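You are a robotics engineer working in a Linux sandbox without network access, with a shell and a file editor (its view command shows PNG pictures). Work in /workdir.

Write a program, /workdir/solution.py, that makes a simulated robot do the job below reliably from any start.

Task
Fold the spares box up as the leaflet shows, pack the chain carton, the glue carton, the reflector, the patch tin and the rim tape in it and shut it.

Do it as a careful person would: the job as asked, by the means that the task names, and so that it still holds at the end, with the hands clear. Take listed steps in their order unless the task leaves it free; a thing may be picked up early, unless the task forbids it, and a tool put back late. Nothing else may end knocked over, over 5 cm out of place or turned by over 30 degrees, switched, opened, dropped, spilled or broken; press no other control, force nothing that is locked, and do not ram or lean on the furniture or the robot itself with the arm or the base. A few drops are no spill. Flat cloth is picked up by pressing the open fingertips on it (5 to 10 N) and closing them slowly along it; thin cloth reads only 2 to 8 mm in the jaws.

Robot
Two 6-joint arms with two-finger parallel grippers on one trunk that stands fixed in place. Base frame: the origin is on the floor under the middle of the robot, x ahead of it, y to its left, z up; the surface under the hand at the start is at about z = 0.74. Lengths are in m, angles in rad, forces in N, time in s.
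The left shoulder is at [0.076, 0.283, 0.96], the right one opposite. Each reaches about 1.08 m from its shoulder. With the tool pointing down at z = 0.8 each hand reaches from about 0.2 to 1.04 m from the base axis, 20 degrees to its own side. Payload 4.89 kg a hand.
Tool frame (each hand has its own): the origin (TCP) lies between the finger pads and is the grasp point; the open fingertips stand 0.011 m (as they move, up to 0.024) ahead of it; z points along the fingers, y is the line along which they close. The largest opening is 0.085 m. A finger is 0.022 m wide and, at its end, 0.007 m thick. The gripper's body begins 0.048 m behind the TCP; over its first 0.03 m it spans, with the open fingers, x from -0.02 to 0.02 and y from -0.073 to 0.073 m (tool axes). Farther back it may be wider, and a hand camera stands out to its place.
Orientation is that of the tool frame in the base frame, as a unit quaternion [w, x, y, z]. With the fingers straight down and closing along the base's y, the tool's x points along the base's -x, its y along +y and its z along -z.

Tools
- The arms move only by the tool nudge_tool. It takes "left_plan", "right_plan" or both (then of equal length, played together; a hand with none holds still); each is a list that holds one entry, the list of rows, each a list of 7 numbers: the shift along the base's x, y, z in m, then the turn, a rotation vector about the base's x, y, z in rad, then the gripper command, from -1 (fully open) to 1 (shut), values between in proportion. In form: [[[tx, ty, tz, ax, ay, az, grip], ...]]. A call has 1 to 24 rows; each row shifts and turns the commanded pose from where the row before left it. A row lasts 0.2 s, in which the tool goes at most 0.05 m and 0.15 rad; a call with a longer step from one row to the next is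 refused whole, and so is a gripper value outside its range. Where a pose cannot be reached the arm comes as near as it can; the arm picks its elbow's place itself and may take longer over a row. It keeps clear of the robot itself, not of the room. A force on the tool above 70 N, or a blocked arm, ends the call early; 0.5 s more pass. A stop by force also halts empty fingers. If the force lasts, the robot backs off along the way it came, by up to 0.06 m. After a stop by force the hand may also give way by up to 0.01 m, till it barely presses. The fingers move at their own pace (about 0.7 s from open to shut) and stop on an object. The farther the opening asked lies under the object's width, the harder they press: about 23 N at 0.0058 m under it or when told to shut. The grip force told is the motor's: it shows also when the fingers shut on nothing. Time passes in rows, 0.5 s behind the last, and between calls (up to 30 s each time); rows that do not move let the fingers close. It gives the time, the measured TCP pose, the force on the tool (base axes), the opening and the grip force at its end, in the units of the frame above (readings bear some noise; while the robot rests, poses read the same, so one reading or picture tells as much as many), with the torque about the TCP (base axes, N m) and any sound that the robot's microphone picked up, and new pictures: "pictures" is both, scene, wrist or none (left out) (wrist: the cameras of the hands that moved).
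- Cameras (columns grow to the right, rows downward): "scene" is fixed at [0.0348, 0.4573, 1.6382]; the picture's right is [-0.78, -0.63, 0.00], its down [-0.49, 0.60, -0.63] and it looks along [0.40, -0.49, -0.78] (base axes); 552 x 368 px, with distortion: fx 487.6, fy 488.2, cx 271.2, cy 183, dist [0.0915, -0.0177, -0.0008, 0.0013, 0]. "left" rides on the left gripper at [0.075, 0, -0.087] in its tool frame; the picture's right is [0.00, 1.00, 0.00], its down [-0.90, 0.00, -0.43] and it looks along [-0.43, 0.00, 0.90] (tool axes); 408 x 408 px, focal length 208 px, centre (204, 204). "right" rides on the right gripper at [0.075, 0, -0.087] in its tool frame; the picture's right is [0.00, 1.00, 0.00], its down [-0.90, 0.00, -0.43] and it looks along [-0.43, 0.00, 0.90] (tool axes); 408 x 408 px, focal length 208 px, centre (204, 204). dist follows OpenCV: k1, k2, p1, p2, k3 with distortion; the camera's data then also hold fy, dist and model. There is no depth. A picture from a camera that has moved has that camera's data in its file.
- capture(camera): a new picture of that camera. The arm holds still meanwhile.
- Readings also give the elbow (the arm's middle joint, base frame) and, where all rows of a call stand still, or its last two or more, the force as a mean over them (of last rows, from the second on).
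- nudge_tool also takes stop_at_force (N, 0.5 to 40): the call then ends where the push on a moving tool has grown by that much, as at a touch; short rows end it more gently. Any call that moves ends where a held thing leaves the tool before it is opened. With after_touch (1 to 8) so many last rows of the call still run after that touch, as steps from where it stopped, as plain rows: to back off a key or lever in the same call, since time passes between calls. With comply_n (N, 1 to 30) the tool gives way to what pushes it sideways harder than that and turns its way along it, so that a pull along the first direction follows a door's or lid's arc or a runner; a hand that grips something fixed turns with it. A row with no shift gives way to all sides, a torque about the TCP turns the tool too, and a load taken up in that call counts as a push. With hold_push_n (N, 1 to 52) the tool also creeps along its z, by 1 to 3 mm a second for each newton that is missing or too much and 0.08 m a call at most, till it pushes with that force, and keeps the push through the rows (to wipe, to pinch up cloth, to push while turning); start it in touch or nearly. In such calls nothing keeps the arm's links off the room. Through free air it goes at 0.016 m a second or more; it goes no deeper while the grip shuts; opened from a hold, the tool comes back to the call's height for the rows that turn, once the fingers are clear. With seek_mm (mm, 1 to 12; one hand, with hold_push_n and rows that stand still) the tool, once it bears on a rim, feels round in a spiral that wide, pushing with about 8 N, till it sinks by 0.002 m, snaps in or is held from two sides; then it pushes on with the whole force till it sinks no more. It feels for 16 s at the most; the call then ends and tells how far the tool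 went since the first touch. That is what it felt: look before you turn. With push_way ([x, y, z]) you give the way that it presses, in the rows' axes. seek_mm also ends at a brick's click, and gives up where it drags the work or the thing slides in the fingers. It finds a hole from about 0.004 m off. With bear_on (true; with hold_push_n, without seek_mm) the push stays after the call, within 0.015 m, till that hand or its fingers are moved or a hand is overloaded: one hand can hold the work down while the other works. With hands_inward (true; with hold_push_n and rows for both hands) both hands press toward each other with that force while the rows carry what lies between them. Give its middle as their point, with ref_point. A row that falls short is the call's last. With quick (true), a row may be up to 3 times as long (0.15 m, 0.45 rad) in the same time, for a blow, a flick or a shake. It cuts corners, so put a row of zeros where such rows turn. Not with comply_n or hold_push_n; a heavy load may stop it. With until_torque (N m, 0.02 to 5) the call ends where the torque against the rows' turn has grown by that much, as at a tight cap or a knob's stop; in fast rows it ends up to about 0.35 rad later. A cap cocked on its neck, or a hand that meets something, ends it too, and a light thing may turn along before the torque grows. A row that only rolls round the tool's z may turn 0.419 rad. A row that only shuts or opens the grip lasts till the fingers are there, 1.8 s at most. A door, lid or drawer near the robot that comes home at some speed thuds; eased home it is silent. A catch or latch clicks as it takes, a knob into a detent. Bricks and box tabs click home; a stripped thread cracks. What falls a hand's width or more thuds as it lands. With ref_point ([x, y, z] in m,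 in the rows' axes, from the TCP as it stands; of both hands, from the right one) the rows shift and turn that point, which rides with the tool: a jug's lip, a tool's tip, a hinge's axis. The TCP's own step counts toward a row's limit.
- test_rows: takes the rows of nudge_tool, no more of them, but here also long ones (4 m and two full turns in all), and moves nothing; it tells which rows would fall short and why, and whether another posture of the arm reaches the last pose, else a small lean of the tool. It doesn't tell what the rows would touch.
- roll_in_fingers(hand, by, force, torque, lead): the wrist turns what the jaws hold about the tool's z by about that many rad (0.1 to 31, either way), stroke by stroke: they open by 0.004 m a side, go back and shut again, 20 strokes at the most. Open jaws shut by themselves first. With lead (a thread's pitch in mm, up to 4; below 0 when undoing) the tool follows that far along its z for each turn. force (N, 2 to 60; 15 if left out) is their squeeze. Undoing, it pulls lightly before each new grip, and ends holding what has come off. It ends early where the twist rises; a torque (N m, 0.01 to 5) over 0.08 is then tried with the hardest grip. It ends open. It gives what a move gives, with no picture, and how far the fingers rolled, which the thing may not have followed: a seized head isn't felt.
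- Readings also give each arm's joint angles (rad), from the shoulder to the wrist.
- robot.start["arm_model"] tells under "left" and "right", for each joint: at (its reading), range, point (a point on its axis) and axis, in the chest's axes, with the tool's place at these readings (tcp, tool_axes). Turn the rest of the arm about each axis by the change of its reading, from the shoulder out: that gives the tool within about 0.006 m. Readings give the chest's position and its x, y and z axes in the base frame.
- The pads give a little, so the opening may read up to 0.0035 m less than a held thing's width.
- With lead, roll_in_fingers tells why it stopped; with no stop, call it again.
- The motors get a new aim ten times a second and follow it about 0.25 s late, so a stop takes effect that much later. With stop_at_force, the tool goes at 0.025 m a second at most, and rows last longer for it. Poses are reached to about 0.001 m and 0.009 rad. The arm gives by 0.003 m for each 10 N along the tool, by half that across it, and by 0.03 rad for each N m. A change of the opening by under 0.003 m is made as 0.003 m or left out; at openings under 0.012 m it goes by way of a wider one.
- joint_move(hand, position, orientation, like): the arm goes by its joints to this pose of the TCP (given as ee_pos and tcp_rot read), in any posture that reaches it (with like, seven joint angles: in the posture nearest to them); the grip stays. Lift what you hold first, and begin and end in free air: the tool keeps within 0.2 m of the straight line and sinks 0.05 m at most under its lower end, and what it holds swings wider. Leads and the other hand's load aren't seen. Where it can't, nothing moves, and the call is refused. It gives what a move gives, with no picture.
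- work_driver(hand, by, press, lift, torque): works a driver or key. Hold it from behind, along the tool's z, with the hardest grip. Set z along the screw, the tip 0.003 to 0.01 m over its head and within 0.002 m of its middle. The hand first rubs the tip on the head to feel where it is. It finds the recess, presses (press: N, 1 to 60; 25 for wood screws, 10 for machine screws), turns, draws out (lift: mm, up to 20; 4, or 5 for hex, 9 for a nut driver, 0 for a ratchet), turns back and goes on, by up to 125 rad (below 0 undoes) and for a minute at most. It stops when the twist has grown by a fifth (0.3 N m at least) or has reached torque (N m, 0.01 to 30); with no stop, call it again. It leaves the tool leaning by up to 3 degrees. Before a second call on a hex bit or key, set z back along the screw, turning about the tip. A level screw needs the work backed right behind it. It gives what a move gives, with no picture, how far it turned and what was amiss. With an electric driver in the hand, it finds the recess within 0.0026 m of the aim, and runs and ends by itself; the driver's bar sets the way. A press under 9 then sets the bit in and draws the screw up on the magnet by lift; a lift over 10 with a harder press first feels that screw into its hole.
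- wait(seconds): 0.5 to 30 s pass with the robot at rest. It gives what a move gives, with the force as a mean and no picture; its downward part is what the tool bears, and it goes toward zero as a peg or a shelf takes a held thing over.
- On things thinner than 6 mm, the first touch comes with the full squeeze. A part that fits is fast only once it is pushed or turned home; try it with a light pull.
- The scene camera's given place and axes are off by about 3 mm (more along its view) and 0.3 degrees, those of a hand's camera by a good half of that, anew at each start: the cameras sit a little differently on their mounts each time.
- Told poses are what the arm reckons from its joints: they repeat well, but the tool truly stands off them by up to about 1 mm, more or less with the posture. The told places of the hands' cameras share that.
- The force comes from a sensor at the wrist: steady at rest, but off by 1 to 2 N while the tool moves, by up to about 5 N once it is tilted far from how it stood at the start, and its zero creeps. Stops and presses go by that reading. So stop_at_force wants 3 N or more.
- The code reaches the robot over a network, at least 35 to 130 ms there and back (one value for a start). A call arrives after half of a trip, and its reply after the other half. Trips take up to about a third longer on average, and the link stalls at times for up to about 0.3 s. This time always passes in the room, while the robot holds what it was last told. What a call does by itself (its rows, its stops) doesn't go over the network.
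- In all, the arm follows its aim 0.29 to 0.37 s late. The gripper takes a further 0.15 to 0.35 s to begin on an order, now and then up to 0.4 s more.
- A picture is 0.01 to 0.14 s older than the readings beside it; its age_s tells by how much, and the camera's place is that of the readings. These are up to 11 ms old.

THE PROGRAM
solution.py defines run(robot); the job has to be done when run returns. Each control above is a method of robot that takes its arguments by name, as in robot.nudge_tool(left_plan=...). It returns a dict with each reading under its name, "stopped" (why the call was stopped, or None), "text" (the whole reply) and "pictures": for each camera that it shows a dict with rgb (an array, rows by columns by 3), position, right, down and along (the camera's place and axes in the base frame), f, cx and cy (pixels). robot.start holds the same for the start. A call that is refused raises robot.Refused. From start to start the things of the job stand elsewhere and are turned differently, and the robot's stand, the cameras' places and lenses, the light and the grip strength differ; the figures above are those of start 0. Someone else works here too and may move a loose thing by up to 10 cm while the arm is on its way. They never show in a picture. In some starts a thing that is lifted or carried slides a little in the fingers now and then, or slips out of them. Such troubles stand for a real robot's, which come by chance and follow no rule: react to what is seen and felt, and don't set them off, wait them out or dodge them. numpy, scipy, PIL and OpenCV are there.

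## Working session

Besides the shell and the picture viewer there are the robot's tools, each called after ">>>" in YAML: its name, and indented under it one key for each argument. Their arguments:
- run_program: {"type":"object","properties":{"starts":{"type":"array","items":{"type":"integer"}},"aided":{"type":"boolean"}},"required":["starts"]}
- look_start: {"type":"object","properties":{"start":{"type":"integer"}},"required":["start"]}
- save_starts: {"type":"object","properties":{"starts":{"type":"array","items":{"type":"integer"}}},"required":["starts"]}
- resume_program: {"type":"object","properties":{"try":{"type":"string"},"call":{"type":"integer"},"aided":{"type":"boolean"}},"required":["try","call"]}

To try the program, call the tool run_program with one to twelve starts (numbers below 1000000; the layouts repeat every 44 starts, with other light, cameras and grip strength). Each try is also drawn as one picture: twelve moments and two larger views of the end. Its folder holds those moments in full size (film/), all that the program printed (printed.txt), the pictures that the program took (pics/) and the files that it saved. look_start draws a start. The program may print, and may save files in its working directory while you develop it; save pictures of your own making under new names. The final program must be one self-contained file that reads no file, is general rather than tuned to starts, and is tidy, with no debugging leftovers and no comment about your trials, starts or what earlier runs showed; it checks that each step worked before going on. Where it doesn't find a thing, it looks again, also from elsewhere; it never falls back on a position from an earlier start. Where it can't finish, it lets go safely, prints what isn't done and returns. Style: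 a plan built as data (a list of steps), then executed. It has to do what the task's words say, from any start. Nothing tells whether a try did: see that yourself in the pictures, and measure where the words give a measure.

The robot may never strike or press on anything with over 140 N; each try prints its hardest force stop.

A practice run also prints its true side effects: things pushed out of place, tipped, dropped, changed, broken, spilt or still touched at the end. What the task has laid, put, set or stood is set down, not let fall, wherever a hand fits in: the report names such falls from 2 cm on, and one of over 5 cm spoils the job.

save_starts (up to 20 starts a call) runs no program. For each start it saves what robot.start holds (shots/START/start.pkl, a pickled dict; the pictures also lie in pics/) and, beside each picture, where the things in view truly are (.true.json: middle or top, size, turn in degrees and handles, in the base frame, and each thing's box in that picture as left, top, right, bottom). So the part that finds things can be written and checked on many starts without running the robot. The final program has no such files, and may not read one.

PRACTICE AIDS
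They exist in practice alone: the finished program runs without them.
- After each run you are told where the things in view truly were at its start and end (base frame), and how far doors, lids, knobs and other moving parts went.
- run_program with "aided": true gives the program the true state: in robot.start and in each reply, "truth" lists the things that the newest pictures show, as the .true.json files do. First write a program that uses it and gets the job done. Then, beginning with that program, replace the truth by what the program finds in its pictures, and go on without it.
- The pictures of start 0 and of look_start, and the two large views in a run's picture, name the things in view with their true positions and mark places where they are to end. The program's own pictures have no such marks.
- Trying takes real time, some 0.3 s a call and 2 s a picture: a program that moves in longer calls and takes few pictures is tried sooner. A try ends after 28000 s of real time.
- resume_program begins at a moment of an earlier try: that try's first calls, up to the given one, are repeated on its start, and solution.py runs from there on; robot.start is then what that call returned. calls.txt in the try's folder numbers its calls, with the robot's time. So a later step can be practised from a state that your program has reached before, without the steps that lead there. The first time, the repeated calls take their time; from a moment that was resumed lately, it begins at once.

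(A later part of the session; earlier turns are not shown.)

```bash
cd /workdir && cat src/c_model.py src/c_fit.py src/e_pack.py
```

```text
# ---------------------------------------------------------------- the blank's shape

def prism(ring, thickness):
    """A solid as the corners of its two faces."""
    return np.array([ring, np.add(ring, thickness)])


def block(length, width, height, z=0):
    return prism([(length / 2 * u, width / 2 * v, z) for u, v in ((1, 1), (-1, 1), (-1, -1), (1, -1))],
                 height * Z)


def disc(width, height, z=0):
    return prism([width / 2 * heading(angle) + z * Z for angle in range(0, 360, 15)], height * Z)


def both_halves(*points):
    """A panel's outline from the points of one half, as (along its crease, out from it)."""
    return [*points, *((-u, v) for u, v in reversed(points))]


def panels(folds):
    """The box's panels as named prisms in its frame, with the creases at these angles."""
    found = {}

    def add(name, origin, along, out, up, outline):
        c, s = cos_sin(folds.get(name, 0))
        out, up = c * out + s * up, c * up - s * out
        found[name] = prism(origin + np.array(outline) @ [along, out] - CARD / 2 * up, CARD * up)
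        return origin, out, up

    middle = CARD / 2 * Z
    add('floor', middle + FRONT * Y, X, Y, Z, both_halves((SIDE, 0), (SIDE, BACK - FRONT)))
    for side, sx in (('near', X), ('far', -X)):
        origin, out, up = add(f'{side} side', middle + SIDE * sx, Y, sx, Z,
                              both_halves((EAR, 0), (EAR, 53.5)))
        for end, sy in (('back', Y), ('front', -Y)):
            add(f'{side} {end} ear', origin + EAR * sy, out, sy, up,
                [(3.6, 0), (52, 0), (52, 48), (42, 58.6), (3.6, 58.6)])
    origin, out, up = add('front wall', middle + FRONT * Y, X, -Y, Z,
                          both_halves((103, 0), (103, WALL)))
    origin, out, up = add('wall top', origin + WALL * out, X, out, up,
                          both_halves((99, 0), (99, WALL_TOP)))
    add('inner wall', origin + WALL_TOP * out, X, out, up,
        both_halves((99, 0), (96, 52), (73, 52), (73, 55), (39, 55), (39, 52)))
    origin, out, up = add('back wall', middle + BACK * Y, X, Y, Z,
                          both_halves((102, 0), (102, WALL)))
    origin, out, up = add('lid', origin + WALL * out, X, out, up, both_halves((98, 0), (98, LID)))
    add('flap', origin + LID * out, X, out, up, both_halves((92, 0), (80.5, 44.8)))
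    for side, sx in (('near', X), ('far', -X)):
        add(f'{side} wing', origin + WING * sx, out, sx, up,
            [(6, 0), (10.3, 15), (23.3, 28), (40.3, 38), (55.3, 46), (148.3, 46), (166.3, 0)])
    return found


def footprint(folds):
    """Points along the edges of all panels."""
    return np.vstack([np.linspace(panel[0], np.roll(panel[0], 1, 0), 4).reshape(-1, 3)
                      for panel in panels(folds).values()])


# ---------------------------------------------------------------- finding shapes in pictures

class View:
    """A picture as logarithms of red, green and blue, blank where the robot is in the way."""

    def __init__(self, rig, camera, picture):
        self.camera, self.mount = camera, rig.mounts[camera]
        self.eye = np.array(picture['position'])
        self.axes = np.array([picture['right'], picture['down'], picture['along']]).T
        self.focus = np.array([picture['f'], picture.get('fy') or picture['f']])
        self.centre = np.array([picture['cx'], picture['cy']]) - 0.5
        rgb = np.array(picture['rgb'], np.float32)
        if picture.get('dist') is not None:
            lens = np.r_[np.c_[np.diag(self.focus), self.centre], [Z]]
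            rgb = cv2.undistort(rgb, lens, np.array(picture['dist']))
        self.logs = np.log(cv2.GaussianBlur(rgb, (0, 0), 0.7) + 6)
        hidden = self.hidden(np.vstack([hand.spheres()[0] for hand in rig.hands]))
        self.logs[hidden | (rgb.sum(-1) == 0)] = np.nan
        self.logs[[0, -1]] = self.logs[:, [0, -1]] = np.nan

    def hidden(self, spheres):
        """Which pixels look at these spheres."""
        rows, columns = self.logs.shape[:2]
        pixels = np.stack(np.meshgrid(np.arange(1, columns, 3), np.arange(1, rows, 3)), -1)
        rays = unit(np.dstack([(pixels - self.centre) / self.focus, 1 + 0 * pixels[..., 0]]))
        rays = rays @ self.axes.T
        away, radius = spheres[:, :3] - self.eye, spheres[:, 3] + 0.004
        beside = (away ** 2).sum(1) - radius ** 2
        mask = (rays @ away[beside > 0].T > np.sqrt(beside[beside > 0])).any(-1)
        return cv2.resize(np.uint8(mask), (columns, rows), interpolation=cv2.INTER_NEAREST) > 0

    def relative(self, points, nudge=np.zeros(6)):
        """Points of the base frame in the camera's axes, allowing for how it sits on its mount."""
        mount = self.mount + nudge
        return ((points - self.eye) @ self.axes - mount[:3] / 1000) @ turn(np.radians(mount[3:]))

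    def project(self, points, nudge=np.zeros(6)):
        seen = self.relative(points, nudge)
        return self.centre + self.focus * seen[..., :2] / np.maximum(seen[..., 2:], 0.01)

    def hide(self, shape, frame):
        """Blank out a thing that is known, so that it is not taken for another."""
        for solid in shape.values():
            pixels = self.project(frame.to_base(solid.reshape(-1, 3)))
            cv2.fillConvexPoly(self.logs, cv2.convexHull(np.int32(pixels.round())), [np.nan] * 3)


def sample(image, pixels):
    """An image's values at pixel places; not a number outside it."""
    places = np.float32(pixels).reshape(-1, pixels.shape[-2], 2)
    values = cv2.remap(image, places, None, cv2.INTER_LINEAR, borderMode=cv2.BORDER_REPLICATE)
    return values.reshape(pixels.shape[:-1] + image.shape[2:])


def corners_of(shape):
    return np.vstack([solid.reshape(-1, 3) for solid in shape.values()])


def outline(shape, eye, spacing):
    """Points of a shape's outline as seen from an eye in its frame.

    Each comes as shares of the corners, with its level way outward and a weight, which is
    less where edges coincide.
    """
    def shadow(points):
        return eye[:2] + (points[:, :2] - eye[:2]) * eye[2] / np.maximum(eye[2] - points[:, 2:], 80)

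    corners = corners_of(shape)
    low = shadow(corners).min(0) - 12
    flat = shadow(corners) - low
    canvas = np.zeros(np.int32(flat.max(0) + 12)[::-1], np.uint8)
    edges, first = [], 0
    for solid in shape.values():
        rings = first + np.arange(solid.size // 3).reshape(2, -1)
        nexts = np.roll(rings, 1, 1)
        for face in (*rings, *np.r_[rings, nexts[::-1]].T):
            cv2.fillPoly(canvas, [np.int32(16 * flat[face])], 1, shift=4)
        edges += [*zip(rings.flat, nexts.flat), *rings.T]
        first += rings.size
    a, b = np.array(edges).T
    ends = np.cumsum(np.linalg.norm(flat[b] - flat[a], axis=1) + 1e-6)
    places = np.interp(np.arange(spacing / 2, ends[-1], spacing), np.r_[0, ends], range(len(a) + 1))
    edge, part = np.int32(places), places[:, None] % 1
    shares = np.eye(first)[a[edge]] * (1 - part) + np.eye(first)[b[edge]] * part
    across = unit(flat[b[edge]] - flat[a[edge]]) @ [[0, 1], [-1, 0]]
    probes = shadow(shares @ corners) - low + np.array([2, 6, -2, -6])[:, None, None] * across
    covered = canvas[tuple(np.int32(probes.round()).T[::-1])].T > 0
    side = 1 * (~covered[:2].any(0) & covered[2]) - (~covered[2:].any(0) & covered[0])
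    shares, outward = shares[side != 0], (across * side[:, None])[side != 0]
    beside = shadow(shares @ corners) + spacing * outward
    crowd = np.maximum(1 - cdist(beside, beside) / max(spacing, 4) / 2, 0).sum(1)
    return shares, np.c_[outward, 0 * crowd], 2 / crowd


def search(views, tint, shape, pivot, turns, xs, ys, spacing=25):
    """The frame in which a shape's outline stands out best, of a grid round a pivot frame."""
    shares, outward, _ = outline(shape, 1e5 * Z, spacing)
    points, margin = shares @ corners_of(shape), 0.7 * (xs[1] - xs[0]) * outward
    pairs = np.vstack([points - margin, points + margin])
    shifts = np.array(list(product(xs, ys, [0])))
    scores = np.zeros((len(turns), len(shifts)))
    for view in views:
        image = tint(view)
        for score, angle in zip(scores, turns):
            frame = pivot.shifted(0, 0, angle)
            seen = view.relative(frame.to_base(pairs))
            moved = view.relative(frame.to_base(shifts)) - view.relative(frame.origin)
            x, y, depth = np.float32(moved.T[:, :, None]) + np.float32(seen.T[:, None])
            depth = np.maximum(depth, 0.01)
            (fx, fy), (cx, cy) = np.float32([view.focus, view.centre])
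            inner, outer = np.hsplit(cv2.remap(image, cx + fx * x / depth, cy + fy * y / depth,
                                               cv2.INTER_NEAREST, borderValue=np.nan), 2)
            score += np.nansum(np.clip(inner - outer, -0.2, 0.2), 1)
    angle, shift = np.unravel_index(scores.argmax(), scores.shape)
    return pivot.shifted(0, 0, turns[angle]).shifted(*shifts[shift, :2])


def edges_near(image, pixels, normals, reach):
    """How far along each normal the image falls most steeply, and by how much."""
    steps = np.arange(-reach - 2, reach + 2.1, 0.5)
    profile = sample(image, pixels[:, None] + steps[:, None] * normals[:, None])
    fall = np.nan_to_num(profile[:, :-6] - profile[:, 6:])
    best = (fall / (1 + (steps[3:-3] / reach) ** 2))[:, 1:-1].argmax(1) + 1
    before, peak, after = (fall[np.arange(len(fall)), best + k] for k in (-1, 0, 1))
    between = np.clip((after - before) / np.maximum(4 * peak - 2 * before - 2 * after, 1e-6), -1, 1)
    seen = np.isfinite(profile[:, len(steps) // 2 + np.array([-4, 0, 4])]).all(1)
    return steps[best + 3] + between / 2, np.where(seen, peak, np.nan)


Fit = namedtuple('Fit', 'frame angles share count')


def fit(views, tint, shape, frame, angles=None, spacing=5, reaches=(8, 5, 3, 2, 2), cameras=()):
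    """Pull a shape's outline onto the edges in the views; shape takes a dict of angles.

    The mounts of the cameras named are refined too. The result tells how many points of the
    outline were in view and what share of them lies on an edge.
    """
    names, given = list(angles or {}), list((angles or {}).values())
    own = 3 + len(names)
    spread = np.r_[30, 30, 10, [4] * len(names), [1.7, 1.7, 1.7, 0.17, 0.17, 0.17] * len(cameras)]
    change, images = np.zeros(len(spread)), [tint(view) for view in views]

    def state(change):
        bent = dict(zip(names, given + change[3:own]))
        return frame.shifted(*change[:3]), bent, dict(zip(cameras, change[own:].reshape(-1, 6)))

    for reach in reaches:
        states = [state(change + step) for step in np.r_[[0 * spread], np.diag(spread / 100)]]
        placed = [place.to_base(corners_of(shape(bent))) for place, bent, _ in states]
        place, bent, _ = states[0]
        found = []
        for view, image in zip(views, images):
            shares, outward, worth = outline(shape(bent), place.to_local(view.eye), spacing)
            pixels = np.array([view.project(shares @ corners, nudges.get(view.camera, np.zeros(6)))
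                               for corners, (_, _, nudges) in zip(placed, states)])
            along = np.cross(outward, Z) @ place.axes.T / 1000
            mm = view.project(shares @ placed[0] + along) - view.project(shares @ placed[0]) + 1e-9
            normals = unit(mm) @ [[0, -1], [1, 0]]
            slopes = 100 * ((pixels[1:] - pixels[0]) * normals).sum(-1).T
            found.append((slopes, worth, 0.8 + 0.7 * np.linalg.norm(mm, axis=1),
                          *edges_near(image, pixels[0], normals, reach)))
        slopes, worth, leeway, offsets, falls = map(np.concatenate, zip(*found))
        strength, step = np.clip(np.nan_to_num(falls) / 0.15, 0, 1) ** 2, 0 * change
        for width in (reach, reach / 2, reach / 3):
            weights = strength / (1 + ((offsets - slopes @ step) / width) ** 2) ** 2
            step = np.linalg.solve((slopes.T * weights) @ slopes + np.eye(len(step)),
                                   (slopes.T * weights) @ offsets - change / spread)
        change += step * spread
    place, bent, nudges = state(change)
    for mount, nudge in {view.camera: (view.mount, nudges.get(view.camera, 0))
                         for view in views}.values():
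        mount += nudge
    count = worth @ np.isfinite(falls)
    good = (falls > 0.06) & (np.abs(offsets - slopes @ step) < leeway)
    return Fit(place, bent, worth @ good / max(count, 1), round(count))


def card_tint(view):
    """A mix of the colours in which card stands out from the table, be it lit or shaded."""
    return view.logs @ np.float32([-0.3, 1.45, -1])


def paper_tint(view):
    return 0.3 * view.logs[..., 2]


def table_tint(view):
    """How nearly each pixel is as brown as the table and the wooden things on it."""
    brown = view.logs @ np.float32([1.3, -1.1, -0.2])
    return 2 * np.clip(brown - np.nanpercentile(brown, 70), -0.18, -0.08)




# ---------------------------------------------------------------- packing

class Spare(namedtuple('Spare', 'name length width height place camera mixes')):
    """A thing to pack, with its place in the box and the side for the camera there.

    Each mix weighs the red, green and blue of a pixel against those of the wood, and gives the
    level from which on the pixel counts as part of the thing.
    """

    @property
    def is_round(self):
        return self.length == self.width

    def solid(self, z):
        if self.is_round:
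            return {self.name: disc(self.width, self.height, z)}
        return {self.name: block(self.length, self.width, self.height, z)}

    def shape(self, z):
        """The part of the thing that has its colour, when it rests at that height."""
        top = z + self.height
        if self.name == 'reflector':
            return {'face': block(self.length - 6, self.width - 6, 0.1, top)}
        if self.name == 'rim tape':
            return {str(a): prism([radius * heading(angle) + top * Z for radius, angle in (
                (25, a), (25, a + 20), (16, a + 20), (16, a))], -0.1 * Z) for a in range(0, 360, 20)}
        return self.solid(z)

    def sought(self, rig, z):
        grid = np.array(list(product(span(-75, 75, 10), span(-140, 140, 10), [6])))
        wood = np.vstack([rig.room.board.to_base(grid), rig.box.to_base(grid + 140 * Y)])
        mixes = np.float32(self.mixes)

        def tint(view):
            logs = view.logs - np.nanmedian(sample(view.logs, view.project(wood)), 0)
            return np.clip((logs @ mixes[:, :3].T - mixes[:, 3]).max(-1), 0, mixes[:, 4].max())

        return Sought(self.name, self.shape(z), tint, 2, 0.6)


PALE = (-1, 1, 0, 0.05, 0.16)
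SPARES = [
    Spare('chain carton', 90, 46, 22, (40, -26), Y, [PALE]),
    Spare('glue carton', 86, 26, 20, (-43, 10), X,
          [PALE, (0, 1, -1, 0.08, 0.16), (0, 0.5, 0, 0.08, 0.16)]),
    Spare('reflector', 64, 36, 18, (-42, -41), Y, [(0, 0, 0.25, 0, 0.16)]),
    Spare('patch tin', 52, 52, 19, (38, 52), Y, [(1, -2, 1, 0.35, 0.16), (0, 0, 0.4, 0.12, 0.16)]),
    Spare('rim tape', 50, 50, 17, (-38, 54), Y,
          [(0.8, 0, 0, -0.1, 0.4), (0.9, -0.3, -0.3, -0.08, 0.4)]),
]


def ground_at(rig, frame):
    """The height of what lies under a place: the board, the box's floor or the table."""
    if (np.abs(rig.room.board.to_local(frame.origin)[:2]) < [80, 145]).all():
        return 9
    return CARD if (np.abs(rig.box.to_local(frame.origin)[:2]) < [SIDE, BACK]).all() else 0


def others(rig, spare):
    """The other spares whose places are known, as solids with their frames."""
    return [(other.solid(ground_at(rig, rig.spares[other.name])), rig.spares[other.name])
            for other in SPARES if other is not spare and other.name in rig.spares]


def sight(rig, view, spare, near, reach):
    """Note where a spare lies if the view shows it within so many mm of a place."""
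    view = deepcopy(view)
    for solid, frame in others(rig, spare):
        view.hide(solid, frame)
    turns = [0] if spare.is_round else span(-90, 90, 6)
    for shifts in (span(-reach, reach, 4), span(-8, 8, 4)):
        near = locate([view], spare.sought(rig, ground_at(rig, near)), near, turns, shifts, shifts)
        if not near:
            return False
    rig.spares[spare.name] = near
    return True


def find_spares(rig, hand, spares, near):
    """Find spares round a place, from several sides if need be."""
    for facing, reach in ((None, 160), (Y, 160), (-Y, 320), (X, 320)):
        go_looking(rig, hand, rig.box.to_local(near.origin), facing)
        view, = snapshots(rig, hand.name)
        spares = [spare for spare in spares if not sight(rig, view, spare, near, reach)]
        if not spares:
            return
    raise Failed(f'the {spares[0].name} is nowhere to be seen')


class Pack(Step):
    """Take a spare from where it lies and set it down at its place in the box."""
    CARRY = 80

    def __init__(self, number, spare):
        self.number, self.title, self.spare = number, f'pack the {spare.name}', spare

    def ways(self):
        return [(self.spare.camera,), (-self.spare.camera,)]

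    def spots(self, camera):
        return [upright(*self.spare.place, z, camera, self.spare.width) for z in (CARD + 4, 160)]

    def suits(self, rig, hand):
        return self.grasp(rig, hand) is not None

    def grasp(self, rig, hand):
        """The roomiest grasp of the spare, in its own frame, or None."""
        spare, frame = self.spare, rig.spares[self.spare.name]
        spots = [upright(0, 0, ground_at(rig, frame) + 4, heading(angle), spare.width + slack)
                 for slack in (18, 10) for angle in range(0, 360, 30 if spare.is_round else 180)]
        spheres, room = hand.fits(spots, frame, board=False)
        room = np.minimum(room, hand.fits([raised(spot, 100) for spot in spots], frame)[1])
        rims = [place.to_base(edge_points(*ring, ring[0])[:, :3])
                for solid, place in others(rig, spare) for _, ring in solid.values()]
        rims = np.vstack([*rims, rig.box.to_base(TRAY[:, :3])])
        fingers = clearance(spheres, np.c_[rims, np.zeros(len(rims))]) + 4
        merit = np.minimum(room, 30) + 4 * np.minimum(fingers, 10) + [spot.gap for spot in spots]
        usable = np.minimum(room, fingers) > 0
        return spots[np.where(usable, merit, -np.inf).argmax()] if usable.any() else None

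    def on_spare(self, rig, grasp):
        """A grasp in the box's frame, so high that the fingertips end there once shut."""
        frame = rig.spares[self.spare.name]
        growth = 1000 * (tip_length(self.spare.width) - tip_length(grasp.gap))
        return grasp._replace(tip=rig.box.to_local(frame.to_base(grasp.tip + growth * Z)),
                              camera=frame.axes @ grasp.camera @ rig.box.axes)

    def check_held(self, hand):
        if not -7 < hand.opening() - self.spare.width < 8:
            raise Missed(f'the {self.spare.name} is not between the fingers')

    def pick(self, rig, hand):
        """Take the spare, after a last look from just above; return where it was taken."""
        spare, grasp = self.spare, self.grasp(rig, hand)
        hover = raised(self.on_spare(rig, grasp), 100)
        hand.travel(hover)
        if not sight(rig, *snapshots(rig, hand.name), spare, rig.spares[spare.name], 12):
            raise Missed(f'the {spare.name} is not where it was')
        spot = self.on_spare(rig, grasp)
        if spot.camera @ hover.camera < 0.9:
            raise Missed(f'the {spare.name} has been turned')
        hand.move(raised(spot, 65))
        if hand.move(spot, step=5, guard=7):
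            raise Missed(f'the fingers do not get round the {spare.name}')
        hand.grip(spare.width - 12)
        self.check_held(hand)
        hand.carrying = spare.name
        return spot._replace(gap=hand.gap, tip=hand.tip())

    def lower(self, hand, spot):
        """Feel down with the spare until it rests; tell whether it has got as low as a spot."""
        z = spot.tip[2]
        hand.move(raised(spot, self.CARRY))
        height = (hand.touch(raised(spot, z + 25), guard=6, step=5)
                  or hand.touch(raised(spot, z - 6), step=2))
        self.check_held(hand)
        return height is None or height < z + 11

    def carry(self, rig, hand, camera):
        """Bring the spare to its place; put it back if something is in its way there."""
        origin = self.pick(rig, hand)
        place = self.spots(camera)[0]._replace(gap=hand.gap)
        hand.travel(raised(place, self.CARRY), height=self.CARRY)
        self.check_held(hand)
        seen = fit(snapshots(rig, hand.name), card_tint, panels, rig.box, rig.folds)
        if seen.share < 0.7 or seen.frame.distance(rig.box) > 13:
            look(rig, hand)
            hand.travel(raised(place, self.CARRY), height=self.CARRY)
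        if not self.lower(hand, place):
            hand.travel(raised(origin, self.CARRY), height=self.CARRY)
            self.lower(hand, origin)
            raise Missed(f'the {self.spare.name} does not go down to the floor')

    def do(self, rig, hand, camera):
        try:
            self.carry(rig, hand, camera)
        except Missed:
            near = rig.box.shifted(*hand.tip()[:2])
            hand.let_go()
            find_spares(rig, hand, [self.spare], near)
            look(rig, hand)
            raise
        hand.carrying = None
        hand.grip(self.spare.width + 7)
        hand.rise(110)

    def check(self, rig, hand):
        """The spare was felt to rest on the floor; it must have stayed behind there."""
        if abs(hand.opening() - hand.gap) > 2.5:
            raise Missed(f'the {self.spare.name} has not been let go')
        turned = 90 * (self.spare.camera @ Y)
        rig.spares[self.spare.name] = rig.box.shifted(*self.spare.place, turned)
```

```bash
cd /workdir && cat src/d_fold.py
```

```text
# ---------------------------------------------------------------- folding

def edge_points(*corners):
    """Points along a chain of straight card edges, as spheres without size, in mm."""
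    return np.vstack([beads(a, b, 0, 12) for a, b in zip(corners, corners[1:])])


SIDES = np.vstack([edge_points([s * 45, -EAR, 53], [s * SIDE, -EAR, 53], [s * SIDE, EAR, 53],
                               [s * 45, EAR, 53]) for s in (-1, 1)])
TRAY = np.vstack([SIDES, edge_points([-SIDE, -85, 57], [SIDE, -85, 57])])


def check_pinch(hand, name):
    if not 1.5 < hand.opening() < 6:
        raise Missed(f'the {name} is not between the fingers')


class Step:
    """One step of the plan, with the ways in which it can be done.

    One hand works while the other, if the step has pins, holds the box down at one of them.
    """
    number, title, name, folds, pins, card = 0, '', '', {}, (), SIDES

    @property
    def headroom(self):
        """The height at which fingertips pass over the box at this step."""
        return 110 if self.number < 7 else 160

    def ways(self):
        return [()]

    def spots(self, *way):
        """The spots that the working hand must reach, in their order."""
        raise NotImplementedError

    def helper_spots(self, *way):
        """Spots for the other hand, and where the working hand is meanwhile."""
        return None

    def allows(self, hand, pin, *way):
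        """Whether this hand may work while the other holds there; the arms must not cross."""
        return (pin[1] > FRONT) if hand.name == 'left' else (pin[1] < BACK)

    def suits(self, rig, hand):
        return True

    def do(self, rig, hand, *way):
        raise NotImplementedError

    def guesses(self, rig):
        """The box's folds if this step has worked, and if it has only worked in part."""
        return [{**rig.folds, **{name: share * angle + (1 - share) * rig.folds.get(name, 0)
                                 for name, angle in self.folds.items()}}
                for share in (1, 0.6, 0.3, 0)]

    def worked(self, folds):
        return folds[self.name] > self.folds[self.name] - 18

    def check(self, rig, hand):
        """Look whether the box has its new shape, else note how far it has come."""
        seen = look(rig, hand, guesses=self.guesses(rig)).angles
        if not self.worked(seen):
            camera = hand.pose()[1][:, 0] @ rig.box.axes
            go_looking(rig, hand, 40 * Y, np.cross(camera, Z) * hand.arm.side)
            seen = look(rig, hand, stay=True, guesses=self.guesses(rig)).angles
        if not self.worked(seen):
            rig.folds.update({name: seen[name] for name in self.folds})
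            raise Missed(f'the {self.name} is not folded far enough')
        rig.folds.update(self.folds)


class Crease(namedtuple('Crease', 'name at out width camera')):
    """A panel, the point of its crease where a finger works, and the way it lies out."""

    def spot(self, out, z):
        """An upright finger whose inner side is so far out from the crease."""
        return Spot(np.r_[self.at, z] + self.out * (out + FINGER), -Z, self.camera)

    def at_edge(self, angle):
        """The finger's side against the panel's free edge."""
        c, s = cos_sin(angle)
        return self.spot(self.width * c + CARD / 2 * s, max(2, self.width * s - 13))

    def on_face(self, angle, out=-13):
        """The fingertip on the panel's outer face, so far out from its free edge."""
        c, s = cos_sin(angle)
        radius = self.width + out
        return self.spot(radius * c + CARD / 2 * s, radius * s + CARD / 2 * (1 - c))

    def outside(self, z):
        return self.spot(self.width + 6, z)

    def catch(self, hand, force, lift):
        """Press a fingertip on the flat panel's cut edge; return give, height and zero force."""
        hand.travel(self.outside(14))
        table = hand.touch(self.outside(-1.5))
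        if table is not None and table > 2:
            return None
        z = (0.2 if table is None else table + 0.1) + lift
        hand.move(self.outside(z))
        hand.rig.wait(0.5)
        zero, give = hand.force(), 0.0
        while give < 16:
            hand.move(self.spot(self.width - give, z), step=2)
            missing = force - (hand.force() - zero) @ self.out
            if missing < 1.2:
                return give, z, zero
            give += min(missing / 2.8, 3)
        return None

    def start(self, hand, top):
        """Lift the flat panel by the friction at its edge, so that it stays a little raised."""
        if hand.rig.folds.get(self.name, 0) > 17:
            hand.travel(self.outside(2.5))
            return
        for force, lift in ((17, 0), (20, 0), (20, 0.7), (22, -0.3)):
            hand.other.bear(5 * self.out)
            caught = self.catch(hand, force, lift)
            if caught:
                give, z, zero = caught

                def arc(angle, extra=0):
                    c, s = cos_sin(angle)
                    return self.spot((self.width + extra) * c - give, z + (self.width + extra) * s)

                slow = np.degrees(np.arange(1, 25) / self.width)
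                hand.move(*map(arc, slow))
                engaged = (hand.force() - zero) @ self.out > 5
                hand.move(*map(arc, span(slow[-1], top, 2)))
                if engaged:
                    hand.move(arc(top, 8), arc(top - 15, 12), self.outside(2.5), step=10)
                    return
            look(hand.rig, hand)
        raise Missed(f'the {self.name} does not come off the table')


class FoldUp(Step):
    """Fold a panel so far over that it springs back to upright."""

    def __init__(self, number, name, points, out, width, top, seconds, rest=90):
        self.number, self.title, self.name = number, f'fold the {name} up', name
        self.points, self.out, self.width = points, out, width
        self.top, self.seconds, self.folds = top, seconds, {name: rest}
        if name.endswith('side'):
            self.folds.update({name.replace('side', f'{end} ear'): -35 for end in ('back', 'front')})
        self.pins = list(product((0, -30, 30), (-45, -20, 0, 20, 45)))
        if points[0][1] > BACK:
            self.pins = list(product((0, -25, 25), (180, 205, 230, 250)))
            self.card = np.vstack([SIDES, edge_points(
                [-WING, 170, 47], [-WING, 318, 47], [WING, 318, 47], [WING, 170, 47])])

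    def ways(self):
        return [(Crease(self.name, at, self.out, self.width, sign * self.out),)
                for at in self.points for sign in (1, -1)]

    def spots(self, crease):
        return [crease.outside(0), crease.at_edge(60), crease.on_face(120),
                crease.on_face(self.top), crease.on_face(70, 25)]

    def allows(self, hand, pin, crease):
        """The push on the edge must not turn the box about the pin."""
        return abs(np.cross(np.r_[np.subtract(pin, crease.at), 0], self.out)[2]) <= 65

    def do(self, rig, hand, crease):
        crease.start(hand, 43)
        hand.move(*map(crease.at_edge, span(14, 90, 7)), step=5)
        hand.move(*map(crease.on_face, span(95, self.top, 4.5)))
        rig.wait(self.seconds)
        hand.move(*map(crease.on_face, span(self.top, 72, 8)), crease.on_face(70, 0),
                  crease.on_face(70, 25))


class FoldEar(Step):
    """Swing an ear in with a leaning finger, low down so that its side wall stays up."""
    number, pins = 3, list(product((0, -30, 30), (-45, -20, 0, 20, 45, -180, 200, 260)))

    def __init__(self, side, end):
        self.name = f'{side} {end} ear'
        self.title, self.folds = f'fold the {self.name} in', {self.name: 91, f'{side} side': 87}
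        self.corner = np.array([1 if side == 'near' else -1, 1 if end == 'back' else -1, 1])

    def ways(self):
        return [(1,), (-1,)]

    def spot(self, angle, camera, z=9.5):
        normal, along = self.corner * heading(angle), self.corner * heading(angle + 90)
        tip = self.corner * [SIDE, EAR, z] + 46 * along + (FINGER + 2) * normal
        facing = self.corner * heading(np.clip(angle, 10, 160))
        return Spot(tip, -Z - np.interp(angle, [-30, 10], [0, 0.2]) * normal, camera * facing)

    def spots(self, camera):
        return [self.spot(angle, camera) for angle in (-65, -20, 10, 40, 70, 100, 135, 165, 78)]

    def do(self, rig, hand, camera):
        hand.other.bear()
        hand.travel(self.spot(-65, camera))
        hand.move(*(self.spot(angle, camera) for angle in span(-55, 165, 6)), step=8)
        rig.wait(1.5)
        hand.move(*(self.spot(angle, camera) for angle in span(165, 80, 7)),
                  self.spot(78, camera, 30), self.spot(78, camera, 70), step=10)


class CurlFront(Step):
    """Raise the front wall, with the wall top and the inner wall curled over it."""
    number, title, name = 4, 'fold the front wall up', 'front wall'
    folds = {'front wall': 42, 'wall top': 6, 'inner wall': 46}
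    pins = list(product((0, -30, 30), (0, 20, 45)))
    card = np.vstack([SIDES, edge_points([-SIDE, -40, 55], [SIDE, -40, 55])])

    def ways(self):
        return [(Crease('inner wall', (x, KNEE), -Y, 55, sign * Y),)
                for x in (0, 20, -20) for sign in (-1, 1)]

    @staticmethod
    def on_inner_wall(crease, wall, bend):
        """The fingertip on the inner wall, with the front wall and the roll at these angles."""
        out, z, _ = (WALL * heading(wall) + WALL_TOP * heading(wall + bend / 2)
                     + 33 * heading(wall + bend) + CARD / 2 * heading(wall + bend - 90))
        return crease.spot(out + KNEE - FRONT, z + CARD / 2)

    def spots(self, crease):
        return [crease.outside(0), self.on_inner_wall(crease, 75, 107),
                self.on_inner_wall(crease, 22, 40)]

    def do(self, rig, hand, crease):
        crease.start(hand, 36)
        hand.move(*(crease.spot(out, z) for out, z in (
            (55, 2), (53, 6), (49, 14), (43, 22), (34, 30), (22, 36), (12, 39), (2, 41))), step=3)
        hand.move(*(self.on_inner_wall(crease, wall, 88 + wall / 4) for wall in span(6, 75, 3)),
                  step=4)
        rig.wait(1)
        hand.move(*(self.on_inner_wall(crease, *angles)
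                    for angles in ((60, 85), (45, 65), (30, 50), (22, 40))), step=8)


class LockFront(Step):
    """Pinch the inner wall down over the ears, and press on the wall top till its tabs click."""
    number, title = 5, 'fold the wall top over and the inner wall down'
    folds = {'near side': 89, 'far side': 89, 'front wall': 91, 'wall top': 86, 'inner wall': 94}
    pins, card = CurlFront.pins, CurlFront.card

    def ways(self):
        return list(product((1, -1), (Y, -Y)))

    @staticmethod
    def jaws(side, y, z, lean, gap):
        """Jaws across the wall near one of its ends, the outer finger's tip at y and z."""
        c, s = cos_sin(lean)
        return Spot(np.array([60 * side, y + gap / 2 * c, z + gap / 2 * s]), s * Y - c * Z,
                    side * X, gap)

    def on_wall(self, side, angle, lean, gap):
        c, s = cos_sin(angle)
        return self.jaws(side, FRONT - 45 * c - CARD / 2 * s, 45 * s + CARD / 2 * (1 - c), lean, gap)

    @staticmethod
    def on_top(side, camera, z):
        return Spot(np.array([-70 * side, -85, z]), 0.47 * side * X - Z, camera)

    def spots(self, side, _):
        return [self.jaws(side, -190, 56, 50, 85), self.jaws(side, -152, 24, 50, 85),
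                self.on_wall(side, 88, 60, 85), self.on_wall(side, 88, 0, 44)]

    def helper_spots(self, side, camera):
        return ([self.on_top(side, camera, z) for z in (45, 90)],
                [self.jaws(side, -93.5, 22, 0, 25)])

    def do(self, rig, hand, side, camera):
        hand.travel(self.jaws(side, -190, 56, 50, 85), height=140)
        hand.move(self.jaws(side, -152, 24, 50, 85), step=20)
        hand.move(*(self.on_wall(side, angle, 50 + (angle - 35) / 5.3, 85)
                    for angle in span(35, 88, 6)), step=8)
        for gap in (66, 46):
            hand.move(self.on_wall(side, 88, 60, gap), step=4)
        hand.move(*(self.on_wall(side, 88, lean, 44) for lean in span(50, 0, 10)))
        for gap, z in ((33, 36), (23, 27), (13, 22)):
            hand.move(self.jaws(side, -93.5, z, 0, gap), step=4)
        hand.move(self.jaws(side, -90.9, 21, 0, 5))
        rig.wait(0.5)
        if not 6 < hand.opening() < 13:
            raise Missed('the inner wall is not folded down')
        hand.other.travel(self.on_top(side, camera, 72), height=90)
        for depth, gap in ((46, 13), (44, 20), (43, 25)):
            hand.other.move(self.on_top(side, camera, depth), step=2)
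            hand.grip(gap)
            if rig.clicks >= 2:
                break
            hand.grip(5)
        hand.grip(25)
        hand.other.rise()
        hand.rise()

    def check(self, rig, hand):
        rig.folds.update(self.folds)
        if rig.clicks < 2:
            raise Missed('the tabs did not click into their slots')
        rig.locked = set(rig.folds)


class RaiseBack(Step):
    """Raise the lid's end, take it by the flap and swing the back wall upright with it.

    The lid's weight pulls the wall down again until the box is shut.
    """
    number, title, name = 7, 'fold the back wall up', 'back wall'
    folds = {'back wall': 11, 'lid': 9, 'flap': 9}
    pins = list(product((0, -30, 30), (-20, 0, 20)))
    card = np.vstack([TRAY, edge_points([-SIDE, 80, 110], [SIDE, 80, 110], [SIDE, 70, 170],
                                        [-SIDE, 70, 170], [-SIDE, 50, 260], [SIDE, 50, 260])])

    def ways(self):
        return [(Crease('lid', (0, BACK + WALL), Y, LID + 44.8, sign * Y), camera)
                for sign in (1, -1) for camera in (X, -X)]

    @staticmethod
    def jaws(y, z, camera, gap):
        """Jaws that lean over the lid's end, the lower finger's tip at y and z."""
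        c, s = cos_sin(42)
        return Spot(np.array([0, y - gap / 2 * s, z + gap / 2 * c]), -c * Y - s * Z, camera, gap)

    @staticmethod
    def on_flap(wall, camera, gap=0):
        lid = wall + 10
        flap = lid + np.interp(wall, [0, 90], [32, 0])
        y, z, _ = WALL * heading(wall) + (LID - wall / 60) * heading(lid) + 22 * heading(flap)
        c, s = cos_sin(flap)
        return Spot(np.array([0, BACK + y, CARD / 2 + z]), -c * Y - s * Z, camera, gap)

    def spots(self, crease, camera):
        return [crease.outside(0), crease.at_edge(42), self.jaws(380, 12, camera, 60),
                *(self.on_flap(wall, camera) for wall in (0, 30, 60, 90)),
                self.jaws(380, 40, camera, 60)]

    def do(self, rig, hand, crease, camera):
        rig.headroom = self.headroom
        crease.start(hand, 42)
        hand.travel(self.jaws(380, 12, camera, 60))
        hand.move(self.jaws(338, 12, camera, 60), self.on_flap(0, camera, 60), step=8)
        hand.grip(0)
        check_pinch(hand, 'flap')
        hand.move(*(self.on_flap(wall, camera) for wall in span(2, 90, 3)), step=15)
        rig.wait(2)
        check_pinch(hand, 'flap')
        hand.move(*(self.on_flap(wall, camera) for wall in span(90, 6, 3)), step=15)
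        hand.grip(60)
        hand.move(self.jaws(390, 45, camera, 60), step=15)


class LiftLid(Step):
    """Swing the lid up by a wing and back, so that it stays high enough to get under it."""
    number, title, name = 8.5, 'lift the lid', 'lid'
    folds = {'back wall': 14, 'lid': 7}

    def ways(self):
        return list(product((WING, -WING), (1, -1)))

    @staticmethod
    def on_wing(x, camera, angle, gap=0, height=22):
        y, z, _ = WALL * heading(0.85 * angle) + 90 * heading(angle) + height * heading(angle + 90)
        c, s = cos_sin(angle - 42)
        return Spot(np.array([x, BACK + y, CARD / 2 + z]), s * Y - c * Z, camera * (c * Y + s * Z), gap)

    def spots(self, *way):
        return [self.on_wing(*way, 0, 30, 70), *(self.on_wing(*way, angle) for angle in (0, 45, 88)),
                self.on_wing(*way, 22, 30, 70)]

    def do(self, rig, hand, *way):
        look(rig, hand)
        hand.travel(self.on_wing(*way, 0, 30, 70))
        hand.move(self.on_wing(*way, 0, 30), step=10)
        hand.grip(0)
        check_pinch(hand, 'wing')
        hand.move(*(self.on_wing(*way, angle) for angle in span(3, 88, 4)), step=12)
        rig.wait(2)
        check_pinch(hand, 'wing')
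        hand.move(*(self.on_wing(*way, angle) for angle in span(88, 22, 4)), step=12)
        hand.grip(30)
        hand.move(self.on_wing(*way, 22, 30, 70), step=15)

    def worked(self, folds):
        return folds['back wall'] + folds['lid'] > 10


class ShutLid(Step):
    """Swing the lid over with one hand while the other steers the flap in behind the front."""
    number, title, name = 9, 'shut the lid', 'lid'
    folds = {'back wall': 90, 'lid': 90}

    def ways(self):
        return [(x, (-1.2 * x, skew, side)) for skew in (0, 30, -30) for x in (-45, 45)
                for side in (1, -1)]

    @staticmethod
    def on_lid(x, wall, lid):
        """A leaning finger on the lid's outer face, at these angles of the two creases."""
        y, z, _ = (WALL * heading(wall) + 150 * heading(wall + lid)
                   + CARD / 2 * heading(wall + lid - 90))
        c, s = cos_sin(np.interp(wall + lid, [20, 60, 90, 180], [55, 45, 35, 15]))
        return Spot(np.array([x, BACK + y + FINGER * c, CARD / 2 + z - FINGER * s]),
                    -s * Y - c * Z, -Y)

    def behind(self, x, y):
        return self.on_lid(x, 17, 0)._replace(tip=np.array([x, y, 12.0]))

    @staticmethod
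    def at_flap(y, x, skew, side):
        """A leaning finger that has pushed the flap's edge to y, from straight or askew."""
        z = np.interp(y, [-105, -82], [77, 67])
        return Spot(np.array([x, y - FINGER * abs(cos_sin(skew)[1]), z]),
                    1.4 * heading(90 + skew) - Z, side * heading(skew))

    def spots(self, x, *_):
        return [self.behind(x, 350)] + [
            self.on_lid(x, *angles) for angles in ((17, 0), (55, 5), (90, 8), (90, 50), (90, 90))]

    def helper_spots(self, x, guide):
        return ([self.at_flap(y, *guide) for y in (-150, -80)],
                [self.on_lid(x, 90, lid) for lid in (72, 80)])

    def do(self, rig, hand, x, guide):
        hand.other.travel(self.at_flap(-150, *guide))
        look(rig, hand)
        hand.travel(self.behind(x, 350))
        hand.move(self.behind(x, 310), self.on_lid(x, 17, 0), step=8)
        hand.move(*(self.on_lid(x, 0.92 * angle, 0.08 * angle) for angle in span(20, 97, 4)),
                  *(self.on_lid(x, 90, lid) for lid in span(10, 30, 4)), step=12)
        if hand.move(*(self.on_lid(x, 90, lid) for lid in span(33, 72, 4)), step=5, guard=10):
            raise Missed('the wings do not go in')
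        hand.other.move(self.at_flap(-110, *guide))
        hand.other.move(*(self.at_flap(y, *guide) for y in (-105, -92, -80)), step=4)
        if hand.move(self.on_lid(x, 90, 78), step=3, guard=10):
            raise Missed('the flap does not go in')
        hand.other.move(self.at_flap(-150, *guide))
        hand.move(self.on_lid(x, 90, 86), self.on_lid(x, 90, 91), step=3, guard=10)
        rig.wait(5)
        hand.move(self.on_lid(x, 90, 86), step=2)
        hand.other.park()

    def guesses(self, rig):
        return [{**rig.folds, 'back wall': wall, 'lid': lid}
                for wall, lid in ((90, 90), (90, 82), (88, 73), (82, 60), (65, 40), (14, 7))]

    def worked(self, folds):
        return folds['back wall'] + folds['lid'] > 174
```

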